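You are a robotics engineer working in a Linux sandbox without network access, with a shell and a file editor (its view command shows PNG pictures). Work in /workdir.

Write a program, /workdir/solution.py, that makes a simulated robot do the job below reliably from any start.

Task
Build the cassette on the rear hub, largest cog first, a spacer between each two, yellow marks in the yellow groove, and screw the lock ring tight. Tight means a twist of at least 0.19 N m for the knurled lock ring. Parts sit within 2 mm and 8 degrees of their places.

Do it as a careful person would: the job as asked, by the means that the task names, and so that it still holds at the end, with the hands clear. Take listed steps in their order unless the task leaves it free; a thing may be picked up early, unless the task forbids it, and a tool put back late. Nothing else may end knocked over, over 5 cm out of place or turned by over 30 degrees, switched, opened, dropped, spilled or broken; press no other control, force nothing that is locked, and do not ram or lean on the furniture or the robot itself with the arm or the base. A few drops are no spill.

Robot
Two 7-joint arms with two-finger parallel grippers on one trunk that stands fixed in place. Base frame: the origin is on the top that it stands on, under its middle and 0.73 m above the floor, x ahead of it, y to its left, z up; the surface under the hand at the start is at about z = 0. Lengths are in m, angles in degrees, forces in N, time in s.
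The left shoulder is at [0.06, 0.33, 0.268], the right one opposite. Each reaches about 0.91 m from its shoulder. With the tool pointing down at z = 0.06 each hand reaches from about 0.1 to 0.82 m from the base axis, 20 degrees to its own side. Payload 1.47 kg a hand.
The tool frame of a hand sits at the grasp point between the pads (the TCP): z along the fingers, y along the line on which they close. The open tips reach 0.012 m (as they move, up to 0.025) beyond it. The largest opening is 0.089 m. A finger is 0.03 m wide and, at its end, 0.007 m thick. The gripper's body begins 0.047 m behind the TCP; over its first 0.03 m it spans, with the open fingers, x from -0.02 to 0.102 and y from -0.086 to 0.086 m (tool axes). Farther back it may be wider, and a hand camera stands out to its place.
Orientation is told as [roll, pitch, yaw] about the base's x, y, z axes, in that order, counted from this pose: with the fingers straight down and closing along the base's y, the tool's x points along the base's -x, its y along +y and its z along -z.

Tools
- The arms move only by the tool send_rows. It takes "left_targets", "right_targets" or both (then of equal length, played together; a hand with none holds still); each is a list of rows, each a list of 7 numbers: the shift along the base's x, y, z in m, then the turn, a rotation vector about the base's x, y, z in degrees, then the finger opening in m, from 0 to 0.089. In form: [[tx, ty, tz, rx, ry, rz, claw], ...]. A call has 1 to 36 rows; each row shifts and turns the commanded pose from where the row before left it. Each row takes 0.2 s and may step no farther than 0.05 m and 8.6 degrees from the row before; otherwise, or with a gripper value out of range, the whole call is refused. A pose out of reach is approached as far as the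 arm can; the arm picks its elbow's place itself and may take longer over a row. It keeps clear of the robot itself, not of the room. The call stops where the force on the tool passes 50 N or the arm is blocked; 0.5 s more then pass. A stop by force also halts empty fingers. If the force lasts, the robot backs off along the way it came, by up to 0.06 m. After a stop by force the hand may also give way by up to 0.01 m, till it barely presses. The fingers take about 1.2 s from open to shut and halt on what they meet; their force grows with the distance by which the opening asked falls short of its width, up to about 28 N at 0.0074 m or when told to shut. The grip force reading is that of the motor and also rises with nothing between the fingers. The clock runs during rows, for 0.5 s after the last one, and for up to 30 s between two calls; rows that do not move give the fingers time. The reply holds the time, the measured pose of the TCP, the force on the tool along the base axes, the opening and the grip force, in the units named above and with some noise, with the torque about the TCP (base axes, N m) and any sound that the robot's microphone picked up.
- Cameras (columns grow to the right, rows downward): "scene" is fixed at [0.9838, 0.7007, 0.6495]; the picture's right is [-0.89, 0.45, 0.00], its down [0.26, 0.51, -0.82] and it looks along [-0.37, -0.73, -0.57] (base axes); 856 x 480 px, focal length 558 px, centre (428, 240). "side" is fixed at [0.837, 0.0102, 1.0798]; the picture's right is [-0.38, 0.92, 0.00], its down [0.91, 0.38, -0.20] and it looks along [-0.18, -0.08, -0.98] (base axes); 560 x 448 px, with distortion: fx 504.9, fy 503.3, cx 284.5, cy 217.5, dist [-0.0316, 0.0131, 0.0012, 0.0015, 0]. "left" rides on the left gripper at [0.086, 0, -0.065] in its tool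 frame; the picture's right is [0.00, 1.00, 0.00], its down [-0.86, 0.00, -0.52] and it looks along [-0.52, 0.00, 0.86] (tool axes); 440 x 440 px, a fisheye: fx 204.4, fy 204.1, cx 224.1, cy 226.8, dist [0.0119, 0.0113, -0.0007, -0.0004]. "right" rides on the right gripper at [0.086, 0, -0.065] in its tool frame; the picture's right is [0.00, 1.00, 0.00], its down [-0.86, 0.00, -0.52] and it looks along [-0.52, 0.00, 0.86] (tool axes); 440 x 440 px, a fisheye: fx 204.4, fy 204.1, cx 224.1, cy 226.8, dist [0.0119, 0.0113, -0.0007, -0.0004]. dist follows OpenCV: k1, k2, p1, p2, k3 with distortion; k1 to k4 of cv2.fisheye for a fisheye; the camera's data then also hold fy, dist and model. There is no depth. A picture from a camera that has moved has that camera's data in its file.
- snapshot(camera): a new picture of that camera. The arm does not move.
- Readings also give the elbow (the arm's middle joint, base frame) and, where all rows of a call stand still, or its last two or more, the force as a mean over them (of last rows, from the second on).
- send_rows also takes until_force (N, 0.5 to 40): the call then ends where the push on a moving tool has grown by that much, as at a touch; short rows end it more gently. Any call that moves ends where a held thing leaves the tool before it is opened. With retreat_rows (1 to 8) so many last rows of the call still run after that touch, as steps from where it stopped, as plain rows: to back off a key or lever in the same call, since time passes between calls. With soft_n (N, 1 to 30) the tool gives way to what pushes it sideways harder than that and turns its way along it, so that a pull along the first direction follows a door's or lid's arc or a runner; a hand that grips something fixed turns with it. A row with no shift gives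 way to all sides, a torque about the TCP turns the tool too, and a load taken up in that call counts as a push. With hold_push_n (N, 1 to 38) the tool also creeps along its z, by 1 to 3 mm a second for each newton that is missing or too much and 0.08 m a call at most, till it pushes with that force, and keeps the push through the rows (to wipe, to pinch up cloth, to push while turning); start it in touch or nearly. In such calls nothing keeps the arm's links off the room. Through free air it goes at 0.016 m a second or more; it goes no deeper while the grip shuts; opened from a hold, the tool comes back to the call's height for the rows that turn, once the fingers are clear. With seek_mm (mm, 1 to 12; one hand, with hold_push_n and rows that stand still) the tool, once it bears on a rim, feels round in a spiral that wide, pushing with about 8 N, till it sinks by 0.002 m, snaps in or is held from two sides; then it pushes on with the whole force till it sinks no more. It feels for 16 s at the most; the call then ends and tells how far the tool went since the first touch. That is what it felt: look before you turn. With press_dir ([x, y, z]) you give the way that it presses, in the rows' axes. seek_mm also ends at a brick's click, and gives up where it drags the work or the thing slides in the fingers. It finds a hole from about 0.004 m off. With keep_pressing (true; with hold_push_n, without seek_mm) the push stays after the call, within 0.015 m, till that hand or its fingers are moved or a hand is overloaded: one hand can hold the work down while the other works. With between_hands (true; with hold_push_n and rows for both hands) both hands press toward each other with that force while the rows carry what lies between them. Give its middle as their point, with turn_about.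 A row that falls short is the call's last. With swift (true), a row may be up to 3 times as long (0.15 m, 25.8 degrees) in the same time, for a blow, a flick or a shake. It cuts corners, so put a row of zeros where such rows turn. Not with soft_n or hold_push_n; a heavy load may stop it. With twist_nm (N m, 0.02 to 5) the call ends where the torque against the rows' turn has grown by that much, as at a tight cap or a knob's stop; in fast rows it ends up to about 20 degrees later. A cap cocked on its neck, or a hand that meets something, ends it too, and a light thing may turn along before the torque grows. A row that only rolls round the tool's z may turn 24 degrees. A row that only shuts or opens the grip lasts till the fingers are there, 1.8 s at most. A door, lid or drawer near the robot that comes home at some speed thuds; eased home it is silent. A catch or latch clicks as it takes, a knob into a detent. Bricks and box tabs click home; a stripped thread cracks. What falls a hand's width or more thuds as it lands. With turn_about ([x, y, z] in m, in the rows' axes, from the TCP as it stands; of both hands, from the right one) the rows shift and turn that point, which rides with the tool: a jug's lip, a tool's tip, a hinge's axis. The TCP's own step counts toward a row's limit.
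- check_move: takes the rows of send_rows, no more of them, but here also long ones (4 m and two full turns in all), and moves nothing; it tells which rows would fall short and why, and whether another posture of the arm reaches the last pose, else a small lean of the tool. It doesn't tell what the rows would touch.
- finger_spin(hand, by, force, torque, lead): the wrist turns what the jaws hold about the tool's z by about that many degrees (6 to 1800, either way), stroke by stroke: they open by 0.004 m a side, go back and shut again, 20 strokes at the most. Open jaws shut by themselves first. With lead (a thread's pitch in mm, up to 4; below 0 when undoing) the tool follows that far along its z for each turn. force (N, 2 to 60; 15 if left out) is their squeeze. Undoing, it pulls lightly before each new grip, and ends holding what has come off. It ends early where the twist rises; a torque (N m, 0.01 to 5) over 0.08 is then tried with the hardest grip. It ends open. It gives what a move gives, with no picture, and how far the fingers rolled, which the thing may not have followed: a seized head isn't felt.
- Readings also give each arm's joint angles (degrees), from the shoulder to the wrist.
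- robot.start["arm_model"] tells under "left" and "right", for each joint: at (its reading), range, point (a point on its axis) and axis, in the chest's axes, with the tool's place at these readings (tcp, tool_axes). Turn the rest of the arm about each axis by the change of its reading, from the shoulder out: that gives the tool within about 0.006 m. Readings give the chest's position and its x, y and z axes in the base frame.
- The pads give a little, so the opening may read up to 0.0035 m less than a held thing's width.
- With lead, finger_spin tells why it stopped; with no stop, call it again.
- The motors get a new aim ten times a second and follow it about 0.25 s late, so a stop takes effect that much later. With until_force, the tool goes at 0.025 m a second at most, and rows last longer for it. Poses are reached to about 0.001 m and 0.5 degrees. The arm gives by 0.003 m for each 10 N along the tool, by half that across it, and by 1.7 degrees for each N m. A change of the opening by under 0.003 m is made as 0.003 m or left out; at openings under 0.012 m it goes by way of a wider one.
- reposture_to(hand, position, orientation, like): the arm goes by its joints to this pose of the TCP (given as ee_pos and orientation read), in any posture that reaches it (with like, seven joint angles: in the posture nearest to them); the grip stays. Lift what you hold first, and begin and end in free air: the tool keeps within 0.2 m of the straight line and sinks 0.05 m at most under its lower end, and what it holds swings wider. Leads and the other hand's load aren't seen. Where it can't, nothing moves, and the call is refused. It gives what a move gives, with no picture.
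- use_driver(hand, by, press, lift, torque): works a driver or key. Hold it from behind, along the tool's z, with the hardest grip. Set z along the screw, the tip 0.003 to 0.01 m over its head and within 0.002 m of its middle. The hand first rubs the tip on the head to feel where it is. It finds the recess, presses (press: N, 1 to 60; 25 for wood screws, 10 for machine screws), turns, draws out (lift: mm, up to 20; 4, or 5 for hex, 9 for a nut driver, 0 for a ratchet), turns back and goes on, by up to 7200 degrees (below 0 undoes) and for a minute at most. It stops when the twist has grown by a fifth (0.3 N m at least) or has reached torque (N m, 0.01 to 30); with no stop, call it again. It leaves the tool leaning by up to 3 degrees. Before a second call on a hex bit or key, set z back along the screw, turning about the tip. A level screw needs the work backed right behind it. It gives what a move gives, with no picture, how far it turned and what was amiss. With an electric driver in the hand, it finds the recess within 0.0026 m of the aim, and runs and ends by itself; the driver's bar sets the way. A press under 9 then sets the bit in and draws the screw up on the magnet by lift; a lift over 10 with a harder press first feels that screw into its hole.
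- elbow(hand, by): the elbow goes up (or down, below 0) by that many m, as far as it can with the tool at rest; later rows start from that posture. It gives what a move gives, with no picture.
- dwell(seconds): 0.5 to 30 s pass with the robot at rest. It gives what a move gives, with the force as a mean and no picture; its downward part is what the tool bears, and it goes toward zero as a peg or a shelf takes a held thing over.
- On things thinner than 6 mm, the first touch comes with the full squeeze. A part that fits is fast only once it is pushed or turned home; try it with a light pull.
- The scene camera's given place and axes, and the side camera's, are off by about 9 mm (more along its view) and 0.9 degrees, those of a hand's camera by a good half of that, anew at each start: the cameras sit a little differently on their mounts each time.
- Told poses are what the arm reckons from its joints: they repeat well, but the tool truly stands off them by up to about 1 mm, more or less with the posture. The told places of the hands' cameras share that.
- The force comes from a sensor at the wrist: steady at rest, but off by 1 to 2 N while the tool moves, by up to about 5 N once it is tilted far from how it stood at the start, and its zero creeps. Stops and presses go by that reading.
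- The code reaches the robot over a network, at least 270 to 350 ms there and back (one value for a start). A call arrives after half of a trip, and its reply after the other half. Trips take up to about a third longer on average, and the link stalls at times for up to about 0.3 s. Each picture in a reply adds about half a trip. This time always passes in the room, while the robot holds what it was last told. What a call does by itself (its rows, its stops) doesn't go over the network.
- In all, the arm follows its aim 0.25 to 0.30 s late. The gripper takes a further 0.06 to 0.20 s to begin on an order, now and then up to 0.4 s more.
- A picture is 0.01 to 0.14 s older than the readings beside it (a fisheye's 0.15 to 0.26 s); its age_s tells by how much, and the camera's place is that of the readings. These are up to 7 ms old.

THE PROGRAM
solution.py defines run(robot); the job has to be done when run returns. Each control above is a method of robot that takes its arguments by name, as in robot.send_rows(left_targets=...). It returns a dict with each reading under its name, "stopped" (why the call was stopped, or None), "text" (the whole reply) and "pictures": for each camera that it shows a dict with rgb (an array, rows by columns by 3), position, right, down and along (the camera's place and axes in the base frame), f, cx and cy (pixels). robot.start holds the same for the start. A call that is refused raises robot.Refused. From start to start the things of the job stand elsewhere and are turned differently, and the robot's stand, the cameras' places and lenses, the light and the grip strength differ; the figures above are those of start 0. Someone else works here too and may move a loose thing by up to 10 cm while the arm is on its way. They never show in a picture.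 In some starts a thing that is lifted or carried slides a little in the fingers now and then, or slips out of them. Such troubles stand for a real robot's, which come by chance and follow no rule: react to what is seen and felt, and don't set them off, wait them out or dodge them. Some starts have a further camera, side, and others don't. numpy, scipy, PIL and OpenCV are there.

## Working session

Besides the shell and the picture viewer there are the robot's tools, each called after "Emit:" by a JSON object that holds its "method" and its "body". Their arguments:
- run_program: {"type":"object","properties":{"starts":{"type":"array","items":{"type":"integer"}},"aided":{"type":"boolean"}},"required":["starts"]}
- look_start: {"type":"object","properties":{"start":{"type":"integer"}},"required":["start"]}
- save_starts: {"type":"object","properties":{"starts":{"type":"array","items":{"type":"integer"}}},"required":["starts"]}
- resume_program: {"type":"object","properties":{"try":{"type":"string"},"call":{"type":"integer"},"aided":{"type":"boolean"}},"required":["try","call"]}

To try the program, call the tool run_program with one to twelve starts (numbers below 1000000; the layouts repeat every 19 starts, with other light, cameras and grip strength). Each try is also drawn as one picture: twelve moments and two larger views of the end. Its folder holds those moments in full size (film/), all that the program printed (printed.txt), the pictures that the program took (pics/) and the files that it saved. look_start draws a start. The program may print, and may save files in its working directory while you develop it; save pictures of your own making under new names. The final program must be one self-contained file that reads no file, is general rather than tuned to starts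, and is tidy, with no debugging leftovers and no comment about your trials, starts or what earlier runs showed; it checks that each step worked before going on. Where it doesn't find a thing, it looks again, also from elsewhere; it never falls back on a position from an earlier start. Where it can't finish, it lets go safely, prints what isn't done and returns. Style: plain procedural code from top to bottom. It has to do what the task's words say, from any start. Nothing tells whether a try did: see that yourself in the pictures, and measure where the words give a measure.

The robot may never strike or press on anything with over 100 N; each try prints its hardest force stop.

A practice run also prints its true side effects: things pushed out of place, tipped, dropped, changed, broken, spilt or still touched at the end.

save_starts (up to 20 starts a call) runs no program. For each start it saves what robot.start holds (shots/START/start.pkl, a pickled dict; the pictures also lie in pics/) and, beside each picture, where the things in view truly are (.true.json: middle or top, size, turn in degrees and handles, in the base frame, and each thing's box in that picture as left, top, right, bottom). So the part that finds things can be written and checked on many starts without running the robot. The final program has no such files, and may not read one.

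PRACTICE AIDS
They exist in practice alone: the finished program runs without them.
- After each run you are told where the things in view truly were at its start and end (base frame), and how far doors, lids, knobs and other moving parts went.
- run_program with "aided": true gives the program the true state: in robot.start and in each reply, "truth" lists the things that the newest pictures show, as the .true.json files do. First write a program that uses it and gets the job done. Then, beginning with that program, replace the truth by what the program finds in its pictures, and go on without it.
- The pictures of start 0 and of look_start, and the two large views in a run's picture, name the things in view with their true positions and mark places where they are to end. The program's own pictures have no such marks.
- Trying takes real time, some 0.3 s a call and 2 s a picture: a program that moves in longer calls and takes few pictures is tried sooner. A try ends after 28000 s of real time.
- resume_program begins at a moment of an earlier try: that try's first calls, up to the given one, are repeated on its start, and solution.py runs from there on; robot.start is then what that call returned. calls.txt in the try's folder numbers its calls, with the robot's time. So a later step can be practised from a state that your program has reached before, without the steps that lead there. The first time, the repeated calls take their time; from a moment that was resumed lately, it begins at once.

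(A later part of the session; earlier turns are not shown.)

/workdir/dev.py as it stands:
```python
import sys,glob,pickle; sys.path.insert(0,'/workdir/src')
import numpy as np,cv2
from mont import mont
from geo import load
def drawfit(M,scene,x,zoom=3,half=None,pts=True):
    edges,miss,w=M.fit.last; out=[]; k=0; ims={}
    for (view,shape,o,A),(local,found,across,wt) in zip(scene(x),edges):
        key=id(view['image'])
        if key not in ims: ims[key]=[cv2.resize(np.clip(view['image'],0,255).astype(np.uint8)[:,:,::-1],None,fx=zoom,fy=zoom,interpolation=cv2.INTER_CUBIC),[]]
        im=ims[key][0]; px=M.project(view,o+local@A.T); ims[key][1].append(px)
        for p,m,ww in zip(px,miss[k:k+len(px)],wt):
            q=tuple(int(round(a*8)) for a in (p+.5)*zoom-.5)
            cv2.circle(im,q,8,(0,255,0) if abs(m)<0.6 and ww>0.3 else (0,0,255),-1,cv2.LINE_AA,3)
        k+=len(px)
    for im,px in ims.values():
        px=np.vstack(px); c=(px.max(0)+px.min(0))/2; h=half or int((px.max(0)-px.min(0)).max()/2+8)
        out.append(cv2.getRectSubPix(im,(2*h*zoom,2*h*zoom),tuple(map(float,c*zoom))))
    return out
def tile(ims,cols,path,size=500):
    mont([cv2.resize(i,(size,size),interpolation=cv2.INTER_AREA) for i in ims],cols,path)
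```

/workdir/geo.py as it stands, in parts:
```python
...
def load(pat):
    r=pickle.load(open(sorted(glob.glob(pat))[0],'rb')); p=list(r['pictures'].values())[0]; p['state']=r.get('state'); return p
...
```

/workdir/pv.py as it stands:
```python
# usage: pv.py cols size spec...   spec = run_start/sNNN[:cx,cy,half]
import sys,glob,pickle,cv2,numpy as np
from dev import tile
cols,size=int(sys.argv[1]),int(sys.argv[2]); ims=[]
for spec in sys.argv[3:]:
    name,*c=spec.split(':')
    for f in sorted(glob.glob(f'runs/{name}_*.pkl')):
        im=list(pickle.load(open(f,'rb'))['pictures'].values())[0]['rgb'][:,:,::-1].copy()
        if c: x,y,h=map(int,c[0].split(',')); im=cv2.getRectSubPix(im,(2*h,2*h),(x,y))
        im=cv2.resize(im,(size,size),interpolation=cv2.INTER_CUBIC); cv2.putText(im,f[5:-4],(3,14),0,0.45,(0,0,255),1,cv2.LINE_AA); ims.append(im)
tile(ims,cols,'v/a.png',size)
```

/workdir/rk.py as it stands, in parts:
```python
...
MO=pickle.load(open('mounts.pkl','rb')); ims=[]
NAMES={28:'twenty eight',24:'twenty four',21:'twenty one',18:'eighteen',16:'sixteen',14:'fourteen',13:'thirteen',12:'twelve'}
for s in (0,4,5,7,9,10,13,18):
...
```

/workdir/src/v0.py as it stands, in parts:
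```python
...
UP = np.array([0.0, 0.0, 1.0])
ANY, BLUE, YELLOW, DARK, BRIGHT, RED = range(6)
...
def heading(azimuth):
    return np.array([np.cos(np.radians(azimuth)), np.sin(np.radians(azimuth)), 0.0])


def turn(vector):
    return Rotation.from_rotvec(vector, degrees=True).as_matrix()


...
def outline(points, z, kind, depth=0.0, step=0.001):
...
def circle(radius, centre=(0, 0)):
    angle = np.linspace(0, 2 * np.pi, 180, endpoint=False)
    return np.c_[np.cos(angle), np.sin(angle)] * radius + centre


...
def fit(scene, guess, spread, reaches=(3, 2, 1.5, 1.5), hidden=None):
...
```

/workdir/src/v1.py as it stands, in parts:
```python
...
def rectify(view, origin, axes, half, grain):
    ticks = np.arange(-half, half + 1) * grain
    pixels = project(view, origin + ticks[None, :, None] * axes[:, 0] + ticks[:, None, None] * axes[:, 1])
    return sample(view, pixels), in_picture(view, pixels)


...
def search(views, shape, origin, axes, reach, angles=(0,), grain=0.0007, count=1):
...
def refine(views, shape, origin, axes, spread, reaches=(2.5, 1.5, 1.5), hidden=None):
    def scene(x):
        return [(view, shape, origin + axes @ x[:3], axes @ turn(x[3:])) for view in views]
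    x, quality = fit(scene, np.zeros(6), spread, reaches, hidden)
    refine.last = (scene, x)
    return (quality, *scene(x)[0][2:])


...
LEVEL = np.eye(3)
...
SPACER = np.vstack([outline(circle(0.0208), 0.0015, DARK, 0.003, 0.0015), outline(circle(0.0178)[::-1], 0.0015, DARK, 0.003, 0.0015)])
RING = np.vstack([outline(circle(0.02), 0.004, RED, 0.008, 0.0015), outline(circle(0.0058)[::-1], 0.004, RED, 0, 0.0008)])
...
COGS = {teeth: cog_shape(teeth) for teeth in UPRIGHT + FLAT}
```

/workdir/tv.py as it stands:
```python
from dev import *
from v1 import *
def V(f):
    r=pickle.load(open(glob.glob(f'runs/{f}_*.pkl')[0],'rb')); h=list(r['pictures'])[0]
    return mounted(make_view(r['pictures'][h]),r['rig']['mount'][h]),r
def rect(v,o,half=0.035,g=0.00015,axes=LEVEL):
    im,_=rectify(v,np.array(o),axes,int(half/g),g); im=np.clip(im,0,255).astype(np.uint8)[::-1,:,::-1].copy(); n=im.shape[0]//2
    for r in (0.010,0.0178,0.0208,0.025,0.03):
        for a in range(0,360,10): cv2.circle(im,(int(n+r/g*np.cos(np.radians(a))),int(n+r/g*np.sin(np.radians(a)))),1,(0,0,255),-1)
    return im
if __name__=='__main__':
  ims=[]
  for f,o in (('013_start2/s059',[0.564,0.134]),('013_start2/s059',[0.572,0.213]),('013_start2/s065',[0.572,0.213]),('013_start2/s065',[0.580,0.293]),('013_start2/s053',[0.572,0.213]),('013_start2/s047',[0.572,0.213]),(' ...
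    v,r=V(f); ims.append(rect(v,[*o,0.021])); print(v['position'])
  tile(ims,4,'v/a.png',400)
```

```bash
cd /workdir && for d in runs/017_*; do echo $d; grep -E "DROP|ERR" $d/log.txt | sed -E "s/^\[[0-9]+s c[0-9]+ (p[0-9]+)\] DROP/\1/; s/cassette spa/sp/g; s/twenty /2/g; s/right/R/; s/left/L/; s/, /,/g; s/['()]//g" | cut -c1-150; done
```

```text
runs/017_start0
p17 cog 24 R 1 [ 0.49 -0.3   0.14] []
p19 cog 16 R 12 [ 0.56 -0.06  0.27] [sixteen toot,[2.462,2.011,-0.718],19,twelve tooth,[0.55,-0.179,0.02],22]
p23 spacer 0 L 8 [0.55 0.25 0.19] [sp,[0.552,0.26,0.019],24]
p27 spacer 0 L 6 [0.61 0.26 0.19] [sp,[0.595,0.257,0.011],180]
[240s c130 p30] ERR flat the R arm stopped: stopped in row 2 right hand: the held thing L the to
p31 flat 12 R 10 [ 0.54 -0.18  0.05] [2eight,[0.443,-0.307,0.067],90,2four ,[0.495,-0.307,0.059],90,2one t,[0.651,-0.304,0.053],90,eighteen too,[0.547
p37 ring 0 L 8 [0.46 0.19 0.19] []
p39 spacer 0 L 13 [0.58 0.25 0.18] [sp,[0.593,0.279,0.013],6]
runs/017_start10
p17 cog 21 R 4 [ 0.7  -0.22  0.29] [2one t,[0.675,-0.214,0.055],46]
p21 cog 24 R 4 [ 0.55 -0.23  0.29] [2four ,[0.581,-0.209,0.061],130]
p25 spacer 0 L 6 [0.59 0.3  0.19] [sp,[0.609,0.342,0.019],24]
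p29 spacer 0 L 3 [0.68 0.33 0.19] []
[243s c126 p30] ERR flat the fingers met something at the tray
p31 flat 14 R 21 [ 0.51 -0.08  0.05] []
p34 ring 0 L 18 [0.55 0.1  0.18] []
p36 spacer 0 L 6 [0.59 0.23 0.19] []
runs/017_start11
p17 cog 18 R 2 [ 0.58 -0.28  0.12] []
p19 cog 24 R 14 [ 0.56 -0.04  0.27] [2four ,[0.52,-0.075,0.013],3]
p23 spacer 0 L 10 [0.62 0.21 0.19] [sp,[0.627,0.251,0.011],0]
p27 spacer 0 L 2 [0.66 0.21 0.06] []
p29 flat 14 R 7 [ 0.59 -0.03  0.18] [fourteen too,[0.502,-0.125,0.019],11]
p33 ring 0 L 13 [0.48 0.01 0.18] []
p36 spacer 0 L 29 [ 0.57 -0.01  0.17] [sp,[0.564,-0.006,0.122],47]
runs/017_start12
p19 cog 28 L 23 [0.44 0.03 0.12] [2eight,[0.445,-0.03,0.115],9]
p23 cog 21 R 9 [ 0.52 -0.18  0.28] [2one t,[0.531,-0.244,0.017],10]
p27 spacer 0 L 9 [0.53 0.23 0.19] [sp,[0.554,0.262,0.011],0]
p31 spacer 0 L 20 [0.46 0.09 0.18] [sp,[0.479,0.108,0.009],21]
p35 flat 12 R 5 [ 0.49 -0.19  0.19] [twelve tooth,[0.525,-0.177,0.018],19]
p39 ring 0 L 9 [0.38 0.11 0.18] []
p41 spacer 0 L 2 [0.55 0.14 0.06] []
runs/017_start13
p17 cog 21 R 1 [ 0.68 -0.29  0.13] []
p19 cog 16 R 4 [ 0.63 -0.29  0.29] [sixteen toot,[0.628,-0.287,0.058],90]
p23 spacer 0 L 2 [0.67 0.36 0.06] []
p25 spacer 0 L 4 [0.61 0.19 0.19] []
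p27 flat 12 R 2 [ 0.59 -0.15  0.06] []
p29 ring 0 L 4 [0.52 0.29 0.19] []
p31 spacer 0 L 9 [0.58 0.22 0.19] [sp,[0.588,0.237,0.017],18]
runs/017_start15
p17 cog 16 R 4 [ 0.63 -0.24  0.29] [sixteen toot,[0.658,-0.236,0.045],141]
p21 cog 28 R 19 [0.57 0.08 0.28] [2eight,[0.548,0.051,0.069],97]
p25 spacer 0 L 26 [0.56 0.17 0.18] [sp,[0.563,0.169,0.002],0]
p29 spacer 0 L 9 [0.57 0.26 0.19] [sp,[0.538,0.307,0.011],180]
p33 flat 14 R 4 [ 0.47 -0.12  0.19] []
p35 ring 0 L 10 [0.49 0.18 0.18] [sp,[0.492,0.252,0.019],25]
p39 spacer 0 L 5 [0.67 0.38 0.19] [sp,[0.677,0.39,0.019],25]
runs/017_start16
p19 cog 24 L 26 [0.55 0.02 0.11] [2four ,[0.553,-0.028,0.093],0]
p24 cog 16 L 10 [0.55 0.02 0.22] [sixteen toot,[0.534,0.113,0.02],162]
p28 spacer 0 L 4 [0.48 0.13 0.19] []
p30 spacer 0 L 1 [0.65 0.2  0.06] []
p33 flat 12 R 29 [ 0.56 -0.03  0.14] [twelve tooth,[0.553,-0.028,0.12],9]
p38 ring 0 L 21 [ 0.55 -0.03  0.17] [twelve tooth,[0.553,-0.029,0.095],0]
p42 spacer 0 L 1 [0.56 0.13 0.05] [sixteen toot,[0.541,0.117,0.02],162,sp,[0.556,0.124,0.019],25]
runs/017_start2
p17 cog 16 R 14 [ 0.58 -0.09  0.27] [sixteen toot,[0.593,-0.133,0.018],8,twelve tooth,[0.596,-0.195,0.019],21]
p23 cog 24 R 9 [ 0.55 -0.18  0.28] [2four ,[0.51,-0.172,0.022],14,fourteen too,[0.488,-0.179,0.026],14]
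p29 spacer 0 L 1 [0.58 0.29 0.06] []
p31 spacer 0 L 4 [0.57 0.21 0.19] []
[247s c135 p32] ERR flat the R arm stopped: stopped in row 3 right hand: the held thing L the to
p33 flat 14 R 9 [ 0.49 -0.18  0.11] [2four ,[0.516,-0.182,0.021],13,fourteen too,[0.493,-0.176,0.021],17]
p39 ring 0 L 8 [0.49 0.12 0.19] []
p41 spacer 0 L 19 [0.58 0.06 0.18] [sp,[0.584,0.035,0.009],158]
runs/017_start3
p17 cog 16 R 10 [ 0.6  -0.14  0.28] [sixteen toot,[0.589,-0.204,0.017],12]
p22 cog 21 L 6 [0.56 0.07 0.22] [2one t,[0.505,-0.072,0.012],3,fourteen too,[0.481,-0.144,0.02],20]
p28 spacer 0 L 1 [0.67 0.32 0.06] []
p30 spacer 0 L 9 [0.64 0.2  0.19] [sp,[0.642,0.226,0.018],22]
p34 flat 13 R 2 [ 0.67 -0.15  0.06] []
p36 ring 0 L 8 [0.5  0.17 0.19] []
p38 spacer 0 L 3 [0.58 0.17 0.19] []
runs/017_start5
p18 cog 18 L 9 [0.57 0.12 0.22] [eighteen too,[0.512,0.178,0.007],170]
p24 cog 21 L 17 [0.57 0.13 0.13] [2one t,[0.575,0.079,0.123],11]
p28 spacer 0 L 1 [0.61 0.22 0.06] []
p30 spacer 0 L 1 [0.66 0.38 0.06] []
p32 flat 12 R 4 [ 0.56 -0.13  0.19] []
p34 ring 0 L 8 [0.49 0.25 0.18] []
p36 spacer 0 L 8 [0.58 0.33 0.19] [sp,[0.552,0.373,0.011],0]
runs/017_start6
p17 cog 21 R 12 [0.54 0.01 0.27] [2one t,[0.48,0.143,0.013],0,twelve tooth,[0.491,-0.152,0.01],180]
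p23 cog 18 R 9 [ 0.53 -0.1   0.28] [eighteen too,[0.491,-0.164,0.012],0]
p27 spacer 0 L 5 [0.62 0.39 0.19] [sp,[0.675,0.389,0.007],14]
p31 spacer 0 L 11 [0.57 0.25 0.19] [sp,[0.584,0.259,0.011],0]
[266s c142 p34] ERR flat the R arm stopped: stopped in row 3 right hand: the held thing L the to
p35 flat 12 R 17 [ 0.53 -0.12  0.05] [2eight,[0.434,-0.239,0.067],90,2four ,[0.486,-0.242,0.059],90,eighteen too,[0.497,-0.162,0.012],0,sixteen toot,[
p41 ring 0 L 1 [0.48 0.36 0.05] []
p43 spacer 0 L 5 [0.54 0.31 0.19] []
runs/017_start7
p17 cog 24 R 1 [ 0.44 -0.3   0.14] [2four ,[0.434,-0.298,0.075],90]
p21 cog 28 R 13 [ 0.42 -0.04  0.28] [2eight,[0.407,-0.077,0.045],49]
p25 spacer 0 L 10 [0.51 0.2  0.19] [sp,[0.524,0.23,0.011],0]
p29 spacer 0 L 5 [0.56 0.2  0.19] [sp,[0.565,0.201,0.019],25]
p34 flat 12 R 28 [ 0.42 -0.02  0.14] [twelve tooth,[0.424,-0.016,0.093],0]
p38 ring 0 L 5 [0.4  0.25 0.19] []
p41 spacer 0 L 29 [ 0.42 -0.01  0.17] [sp,[0.434,0.116,0.011],0,sp,[0.479,0.132,0.019],25]
```

```bash
cd /workdir && grep -h SEEN runs/017_start{0,2,3,10}/log.txt | cut -c1-100 | head -40; python3 pv.py 4 400 017_start0/s021 017_start0/s025 017_start0/s029 017_start2/s025 017_start10/s019 017_start10/s023 017_start15/s023 017_start7/s023 017_start11/s038 017_start5/s026 017_start3/s019 017_start13/s021
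```

```text
[153s c79 p21] SEEN twelve tooth cog [0.55, -0.179, 0.02] 22 166.00
[187s c100 p25] SEEN cassette spacer [0.552, 0.26, 0.019] 24 62.00
[223s c121 p29] SEEN cassette spacer [0.595, 0.257, 0.011] 180 171.00
[254s c140 p33] SEEN twenty eight tooth cog [0.443, -0.307, 0.067] 90 -89.00
[262s c146 p35] SEEN twenty four tooth cog [0.495, -0.307, 0.059] 90 -89.00
[322s c182 p41] SEEN cassette spacer [0.593, 0.279, 0.013] 6 19.00
[121s c61 p19] SEEN sixteen tooth cog [0.593, -0.133, 0.018] 8 -149.00
[130s c67 p21] SEEN twelve tooth cog [0.596, -0.195, 0.019] 21 169.00
[177s c92 p25] SEEN twenty four tooth cog [0.51, -0.172, 0.022] 14 -124.00
[186s c98 p27] SEEN fourteen tooth cog [0.488, -0.179, 0.026] 14 120.00
[262s c145 p35] SEEN twenty four tooth cog [0.516, -0.182, 0.021] 13 -121.00
[272s c151 p37] SEEN fourteen tooth cog [0.493, -0.176, 0.021] 17 115.00
[330s c187 p43] SEEN cassette spacer [0.584, 0.035, 0.009] 158 -2.00
[116s c61 p19] SEEN sixteen tooth cog [0.589, -0.204, 0.017] 12 -126.00
[191s c95 p24] SEEN twenty one tooth cog [0.505, -0.072, 0.012] 3 -130.00
[200s c101 p26] SEEN fourteen tooth cog [0.481, -0.144, 0.02] 20 115.00
[260s c135 p32] SEEN cassette spacer [0.642, 0.226, 0.018] 22 65.00
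[123s c60 p19] SEEN twenty one tooth cog [0.675, -0.214, 0.055] 46 -88.00
[175s c84 p23] SEEN twenty four tooth cog [0.581, -0.209, 0.061] 130 -103.00
[209s c105 p27] SEEN cassette spacer [0.609, 0.342, 0.019] 24 115.00
```

View /workdir/v/a.png

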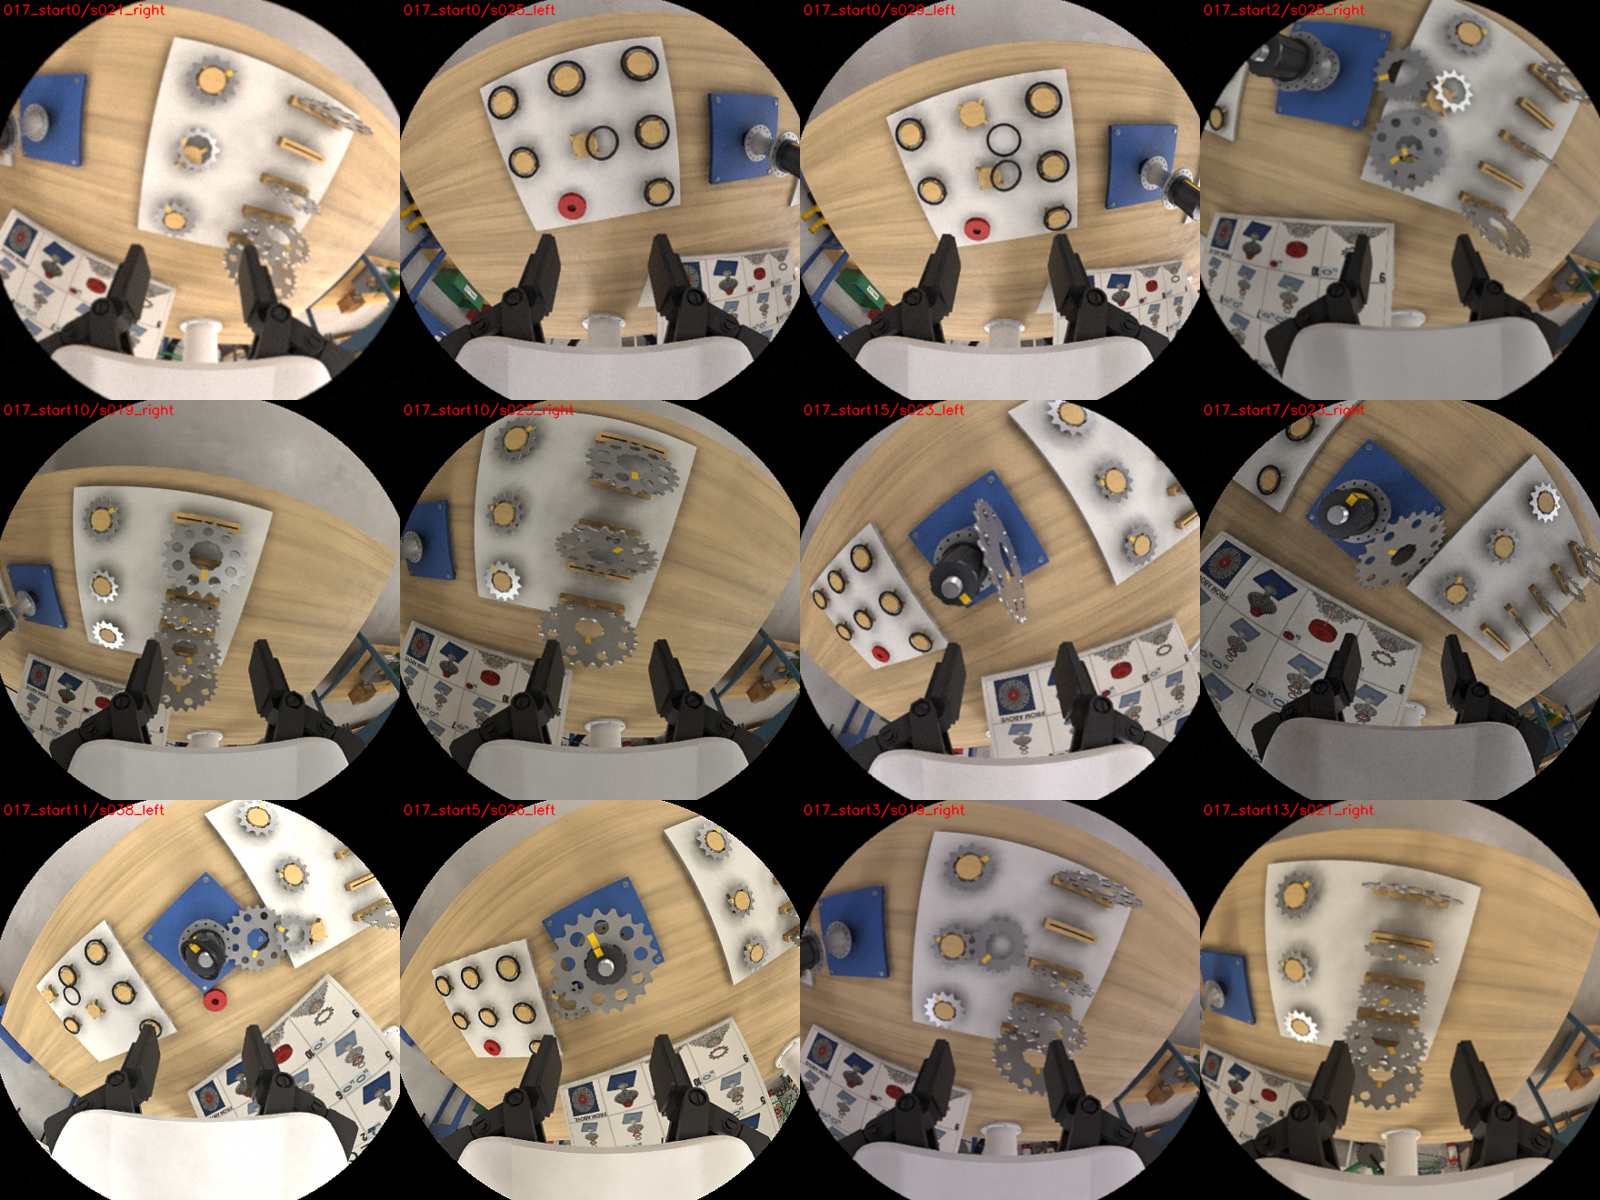

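```bash
cd /workdir && cat > src/v2.py <<'E'
from v1 import *
SPACERS = tuple(f"spacer {k}" for k in range(1, 8))
SHAPES = {**COGS, **dict.fromkeys(SPACERS, SPACER), "ring": RING}
RADIUS = {part: float(np.linalg.norm(shape[:, :2], axis=1).max()) for part, shape in SHAPES.items()}
THICKNESS = {part: 2 * float(shape[0, 2]) for part, shape in SHAPES.items()}


def at_height(position, z):
    return np.r_[position[:2], z]


def tilt(axes):
    return float(np.degrees(np.arccos(min(1.0, abs(axes[2, 2])))))


def leanings(limit, step):
    return [turn(angle * heading(side)) for angle in np.arange(0, limit + 1, step)
            for side in np.linspace(0, 360, max(1, round(360 * np.sin(np.radians(angle)) / step)), endpoint=False)]


def yellow_marks(views, centre, reach):
    grain, heights = 0.001, np.arange(0, 0.135, 0.003)
    half = int(reach / grain)
    layers = []
    for z in heights:
        patches = [rectify(view, at_height(centre, z), LEVEL, half, grain) for view in views]
        tints = [seen * (image[..., :2].min(axis=2) - image[..., 2]) / (image[..., 0] + 30) for image, seen in patches]
        layers.append(cv2.GaussianBlur(np.min(tints, axis=0).astype(np.float32), (0, 0), 2))
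    layers = np.array(layers)
    best, marks = layers.max(axis=0), []
    for _ in range(5):
        _, score, _, (column, row) = cv2.minMaxLoc(best)
        marks.append((score, at_height(centre + grain * np.array([column - half, row - half, 0]), heights[layers[:, row, column].argmax()])))
        cv2.circle(best, (column, row), 12, -1, -1)
    return marks


def pose_around(views, part, seed):
    shape, grain = SHAPES[part].copy(), max(0.0008, RADIUS[part] / 35)
    anchor = np.array([min(0.0217, RADIUS[part] / 2 + 0.005) if part in COGS else 0, 0, 0])
    shape[:, :3] -= anchor
    spins, depths, reach = (range(0, 360, 3), (0,), 0.003) if part in COGS else ((0,), (-0.008, -0.004, 0, 0.004, 0.008), 0.008)
    found = [search(views, shape, seed + depth * UP, axes, reach, spins, grain)[0] for axes in leanings(90 if part in COGS else 60, 10) for depth in depths]
    fits = []
    for _, origin, axes in sorted(found, key=lambda item: -item[0])[:4]:
        _, origin, axes = max((search(views, shape, origin + depth * axes[:, 2], axes @ lean, 0.003, range(-4, 5, 2) if part in COGS else (0,), grain)[0]
                               for lean in leanings(8, 4) for depth in (-0.003, 0, 0.003)), key=lambda item: item[0])
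        fits.append(refine(views, SHAPES[part], origin - axes @ anchor, axes, [0.002, 0.002, 0.003, 4, 4, 3 if part in COGS else 0.001], (3, 2, 1.5, 1.5)))
    return max(fits, key=lambda item: item[0])
E
cat > t.py <<'E'
from tv import *
from v2 import *
import re,time,ast
np.set_printoptions(precision=1,suppress=True,linewidth=200)
N={'twenty eight':28,'twenty four':24,'twenty one':21,'eighteen':18,'sixteen':16,'fourteen':14,'thirteen':13,'twelve':12}
def cases():
    for d in sorted(glob.glob('runs/017_*')):
        for l in open(d+'/log.txt'):
            m=re.match(r'.* p(\d+)\] SEEN (.*) (\[.*\]) (\d+)',l)
            if m:
                p=int(m[1]); part=N.get(m[2].replace(' tooth cog',''),'spacer 1')
                yield d[5:],p,part,np.array(ast.literal_eval(m[3])),int(m[4])
if __name__=='__main__':
  for d,p,part,c,tl in cases():
    if (part in COGS)!=(sys.argv[1]=='c'): continue
    views=[V(f'{d}/s{k:03d}')[0] for k in (p-1,p)]; t0=time.time()
    if part in COGS:
        marks=yellow_marks(views,c,0.07); k=int(np.argmin([abs(np.linalg.norm(m-c)-0.021) for s,m in marks])); s,seed=marks[k]; ex=f'{k} {s:.2f} {np.linalg.norm(seed-c)*1e3:.0f} min {marks[-1][0]:.2f}'
    else:
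        s,seed,_=max((search(views,SPACER,at_height(c+[0.005,0.004,0],z),LEVEL,0.015,grain=0.001)[0] for z in np.arange(0.002,0.135,0.004)),key=lambda f:f[0]); ex=f'{s:.2f} {(seed-c)*1e3}'
    q,o,A=pose_around(views,part,seed)
    print(d[4:],p,part,ex,f'| q {q:.2f}',(o-c)*1e3,f'tilt {tilt(A):.0f}/{min(tl,180-tl)} {time.time()-t0:.0f}s',flush=True)
E
(python3 t.py s > v/s.txt 2>&1 &) ; timeout 570 python3 t.py c; cat v/s.txt
```

```text
start0 21 12 3 0.21 18 min 0.20 | q 0.70 [-1.   0.5  0.4] tilt 23/22 8s
start0 33 28 0 0.22 20 min 0.20 | q 0.54 [-0.4  1.2 -0.3] tilt 90/90 8s
start0 35 24 3 0.20 55 min 0.20 | q 0.19 [-22.8  13.8 -45.4] tilt 35/90 10s
start10 19 21 0 0.38 20 min 0.22 | q 0.66 [ 0.4  0.  -0.6] tilt 45/46 9s
start10 23 24 0 0.36 20 min 0.22 | q 0.66 [ 0.6 -0.4  0.9] tilt 50/50 9s
start11 21 24 0 0.40 21 min 0.20 | q 0.83 [ 0.2 -0.2  0.4] tilt 4/3 9s
start11 31 14 1 0.38 21 min 0.25 | q 0.64 [ 0.8 -1.   1.6] tilt 13/11 9s
start12 21 28 0 0.39 17 min 0.17 | q 0.26 [-2.6  1.4  4.1] tilt 13/9 9s
start12 25 21 0 0.39 21 min 0.23 | q 0.86 [-0.2 -1.   1.2] tilt 10/10 9s
start12 37 12 1 0.23 18 min 0.23 | q 0.70 [ 0.2 -1.4  0.4] tilt 18/19 9s
start13 21 16 2 0.24 20 min 0.23 | q 0.49 [-0.3 -0.4  0.5] tilt 90/90 9s
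start15 19 16 0 0.39 21 min 0.20 | q 0.67 [ 0.5 -0.8 -0.5] tilt 39/39 10s
start15 23 28 0 0.41 64 min 0.18 | q 0.15 [24.8 29.  47.5] tilt 28/83 10s
start16 21 24 1 0.20 25 min 0.18 | q 0.79 [-0.7  0.2  0.6] tilt 0/0 10s
start16 26 16 0 0.35 23 min 0.23 | q 0.80 [-0.3 -0.1  1.7] tilt 18/18 10s
start16 35 12 0 0.42 14 min 0.18 | q 0.66 [-0.7 -0.1  0.4] tilt 9/9 9s
start16 40 12 0 0.42 33 min 0.18 | q 0.24 [-3.3  2.9 25.2] tilt 27/0 9s
start16 44 16 0 0.27 19 min 0.23 | q 0.86 [-0.3  0.4  0.9] tilt 19/18 10s
start2 19 16 0 0.37 20 min 0.20 | q 0.67 [ 0.7 -0.9 -0.1] tilt 8/8 9s
start2 21 12 4 0.22 28 min 0.22 | q 0.27 [-29.3   8.2  -3.2] tilt 38/21 9s
start2 25 24 0 0.39 20 min 0.21 | q 0.63 [ 1.  -0.8  0.2] tilt 14/14 9s
start2 27 14 1 0.35 21 min 0.19 | q 0.47 [ 1.  -0.5  1.1] tilt 14/14 10s
start2 35 24 1 0.40 20 min 0.22 | q 0.73 [ 0.2 -0.4  0.2] tilt 13/13 9s
start2 37 14 1 0.29 20 min 0.19 | q 0.39 [ 0.9 -0.7  0.4] tilt 19/17 9s
start3 19 16 0 0.36 23 min 0.21 | q 0.76 [ 0.1 -0.3  0.9] tilt 12/12 9s
start3 24 21 0 0.38 21 min 0.18 | q 0.88 [-0.1 -0.4  0.6] tilt 4/3 9s
start3 26 14 2 0.16 21 min 0.16 | q 0.84 [ 0.6 -0.9  0.7] tilt 20/20 10s
start5 20 18 0 0.45 22 min 0.26 | q 0.81 [ 1.6 -0.9  1.6] tilt 10/10 9s
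start5 26 21 1 0.32 26 min 0.22 | q 0.81 [ 0.7  0.3 -0.1] tilt 11/11 9s
start6 19 21 0 0.38 22 min 0.20 | q 0.87 [0.6 1.1 0.6] tilt 1/0 9s
start6 21 12 3 0.26 54 min 0.26 | q 0.27 [51.5 32.   8.7] tilt 20/0 8s
start6 25 18 0 0.43 22 min 0.27 | q 0.65 [-1.2 -0.6 -0.5] tilt 1/0 8s
start6 37 28 2 0.22 20 min 0.22 | q 0.53 [-1.6 -0.8  0.4] tilt 90/90 8s
start6 39 24 3 0.27 61 min 0.26 | q 0.17 [ 57.7  13.7 -43.6] tilt 30/90 8s
start7 19 24 4 0.18 31 min 0.18 | q 0.16 [22.6  7.4 29.8] tilt 29/90 8s
start7 23 28 0 0.35 22 min 0.17 | q 0.80 [-0.8 -2.3  0.7] tilt 50/49 7s
start7 36 12 0 0.39 35 min 0.20 | q 0.22 [-5.7  2.3 24.7] tilt 32/0 8s
start0 25 spacer 1 0.69 [ 0.  1. -5.] | q 0.98 [-0.3  0.2 -2. ] tilt 22/24 3s
start0 29 spacer 1 0.88 [ 1.  1. -1.] | q 1.00 [ 0.5  0.8 -0.2] tilt 1/0 2s
start0 41 spacer 1 0.81 [ 1.  0. -3.] | q 0.95 [0.7 0.3 0.3] tilt 7/6 2s
start10 27 spacer 1 0.61 [-2. -1. -5.] | q 0.93 [-1.2 -0.5 -0.7] tilt 23/24 2s
start11 25 spacer 1 0.88 [ 0.  1. -1.] | q 0.93 [-0.   1.4 -0.1] tilt 3/0 2s
start11 38 spacer 1 0.33 [  1.  -5. -20.] | q 0.30 [  1.1  -5.  -19.5] tilt 13/47 2s
start12 29 spacer 1 0.88 [ 0.  1. -1.] | q 1.00 [-0.4  0.7 -0.2] tilt 0/0 2s
start12 33 spacer 1 0.64 [ 1.  2. -3.] | q 0.97 [0.7 1.7 0.7] tilt 22/21 2s
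start13 33 spacer 1 0.75 [ 0.  1. -3.] | q 0.96 [-0.6  0.3 -1.1] tilt 17/18 2s
start15 27 spacer 1 0.83 [1. 0. 0.] | q 1.00 [ 0.7  0.1 -0.3] tilt 2/0 2s
start15 31 spacer 1 0.89 [ 0.  0. -1.] | q 0.95 [ 0.3 -0.1  0.7] tilt 2/0 2s
start15 37 spacer 1 0.56 [ 1. -1. -5.] | q 0.94 [1.1 0.5 0.6] tilt 25/25 2s
start15 41 spacer 1 0.66 [-1. -1. -5.] | q 0.94 [0.6 0.5 0.1] tilt 25/25 3s
start16 46 spacer 1 0.35 [ 1.  0. -5.] | q 0.52 [-0.4  0.1 -0.2] tilt 23/25 3s
start2 43 spacer 1 0.65 [-1.  0. -3.] | q 0.99 [-0.7  0.4 -0.8] tilt 20/22 3s
start3 32 spacer 1 0.66 [ 0.  0. -4.] | q 0.98 [-0.4 -0.2 -0.6] tilt 21/22 3s
start5 38 spacer 1 0.90 [ 1. -1. -1.] | q 1.00 [ 0.9 -0.6  0.1] tilt 2/0 3s
start6 29 spacer 1 0.71 [ 0.  1. -1.] | q 0.98 [ 0.2  0.8 -0. ] tilt 14/14 2s
start6 33 spacer 1 0.87 [ 1.  0. -1.] | q 1.00 [ 1.   0.3 -0.7] tilt 0/0 2s
start7 27 spacer 1 0.85 [-1.  0. -1.] | q 0.98 [-0.9  0.2 -0.4] tilt 1/0 2s
start7 31 spacer 1 0.55 [-2.  0. -5.] | q 0.93 [-1.  -0.4 -1.4] tilt 24/25 2s
start7 43 spacer 1 0.82 [-1.  0. -1.] | q 0.98 [-1.3 -0.1 -1.4] tilt 1/0 2s
start7 45 spacer 1 0.50 [-2.  0. -5.] | q 0.90 [-1.   0.3  0.3] tilt 26/25 2s
```

```bash
cd /workdir && python3 - <<'E'
import pickle,glob
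for f in ('runs/013_start2/s065_left.pkl','runs/013_start2/s069_left.pkl','runs/013_start11/s069_left.pkl'):
    r=pickle.load(open(f,'rb')); print(len(r['truth']),[{k:v for k,v in t.items() if k!='box'} for t in r['truth'] if not any(w in t['name'] for w in('cog','spacer','hub'))])
E
python3 pv.py 4 400 013_start2/s065:224,200,70 013_start2/s066:224,290,90 013_start2/s067:224,290,90 013_start2/s069:224,230,70 017_start7/s046 017_start12/s042 017_start16/s047 017_start10/s039
```

```text
16 []
16 []
16 []
```

View /workdir/v/a.png

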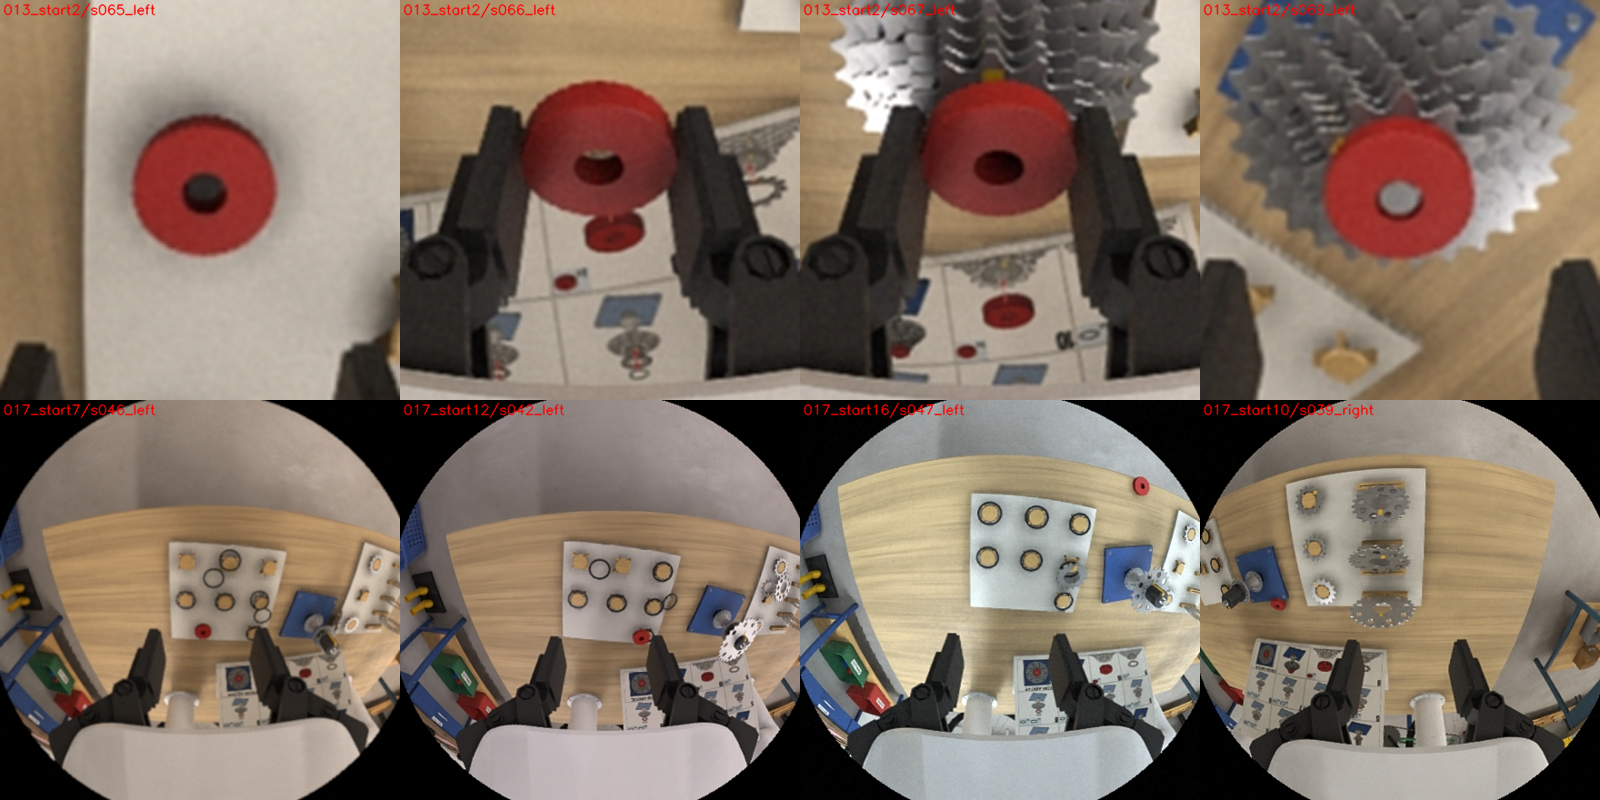

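```bash
cd /workdir && cat > tmp.py <<'E'
from tv import *
from v2 import *
np.set_printoptions(precision=2,suppress=True,linewidth=200)
for d,ps in (('017_start0',(24,25,26,28,29)),('017_start12',(28,29,30)),('017_start15',(30,31,36,37)),('017_start7',(26,27,30,31)),('017_start5',(37,38,35))):
    vs=[V(f'{d}/s{k:03d}') for k in ps]; o=vs[0][1]['rig']['places']['ring'][0]; views=[v for v,_ in vs]
    s,o,A=search(views[:1],RING,o,LEVEL,0.02)[0]
    best=[]
    for h in (0.004,0.005,0.006,0.007,0.008,0.009,0.01):
      for r in (0.0195,0.02,0.0205):
        sh=outline(circle(r),h/2,RED,h,0.001)
        q,oo,A=refine(views,sh,o,LEVEL,[0.002,0.002,0.004,0.01,0.01,0.001],(4,3,2,1.5))
        e,m,w=fit.last; best.append((round(float(np.sqrt(np.mean(np.minimum(m**2,1)))),2),h,r,round((oo[2]+h/2)*1e3,1)))
    print(d,sorted(best)[:3])
    for r in (0.005,0.0055,0.006):
        q,oo,A=refine(views,outline(circle(r)[::-1],0.004,RED,0,0.0008),o+[0,0,0.002],LEVEL,[0.002,0.002,0.004,0.01,0.01,0.001],(3,2,1.5)); print('  hole',r,round(q,2),round(oo[2]*1e3+4,1),end='')
    print()
E
python3 tmp.py
```

```text
017_start0 [(0.38, 0.008, 0.0195, np.float64(16.6)), (0.39, 0.007, 0.0195, np.float64(16.5)), (0.43, 0.006, 0.0195, np.float64(16.7))]
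  hole 0.005 0.74 17.6  hole 0.0055 0.89 17.8  hole 0.006 0.74 17.2
017_start12 [(0.47, 0.008, 0.0195, np.float64(17.1)), (0.47, 0.009, 0.0195, np.float64(17.0)), (0.48, 0.007, 0.0195, np.float64(17.3))]
  hole 0.005 0.74 17.5  hole 0.0055 0.91 18.0  hole 0.006 0.86 18.1
017_start15 [(0.64, 0.004, 0.0195, np.float64(18.7)), (0.64, 0.005, 0.0195, np.float64(18.8)), (0.65, 0.006, 0.0195, np.float64(18.8))]
  hole 0.005 0.35 18.8  hole 0.0055 0.48 18.8  hole 0.006 0.3 17.1
017_start7 [(0.35, 0.005, 0.0195, np.float64(15.2)), (0.37, 0.004, 0.0195, np.float64(15.3)), (0.39, 0.006, 0.0195, np.float64(14.8))]
  hole 0.005 0.94 18.1  hole 0.0055 0.8 17.1  hole 0.006 0.58 16.7
017_start5 [(0.76, 0.007, 0.0205, np.float64(13.4)), (0.77, 0.005, 0.0205, np.float64(12.5)), (0.77, 0.006, 0.0205, np.float64(12.9))]
  hole 0.005 0.0 16.0  hole 0.0055 0.0 16.0  hole 0.006 0.0 16.0
```

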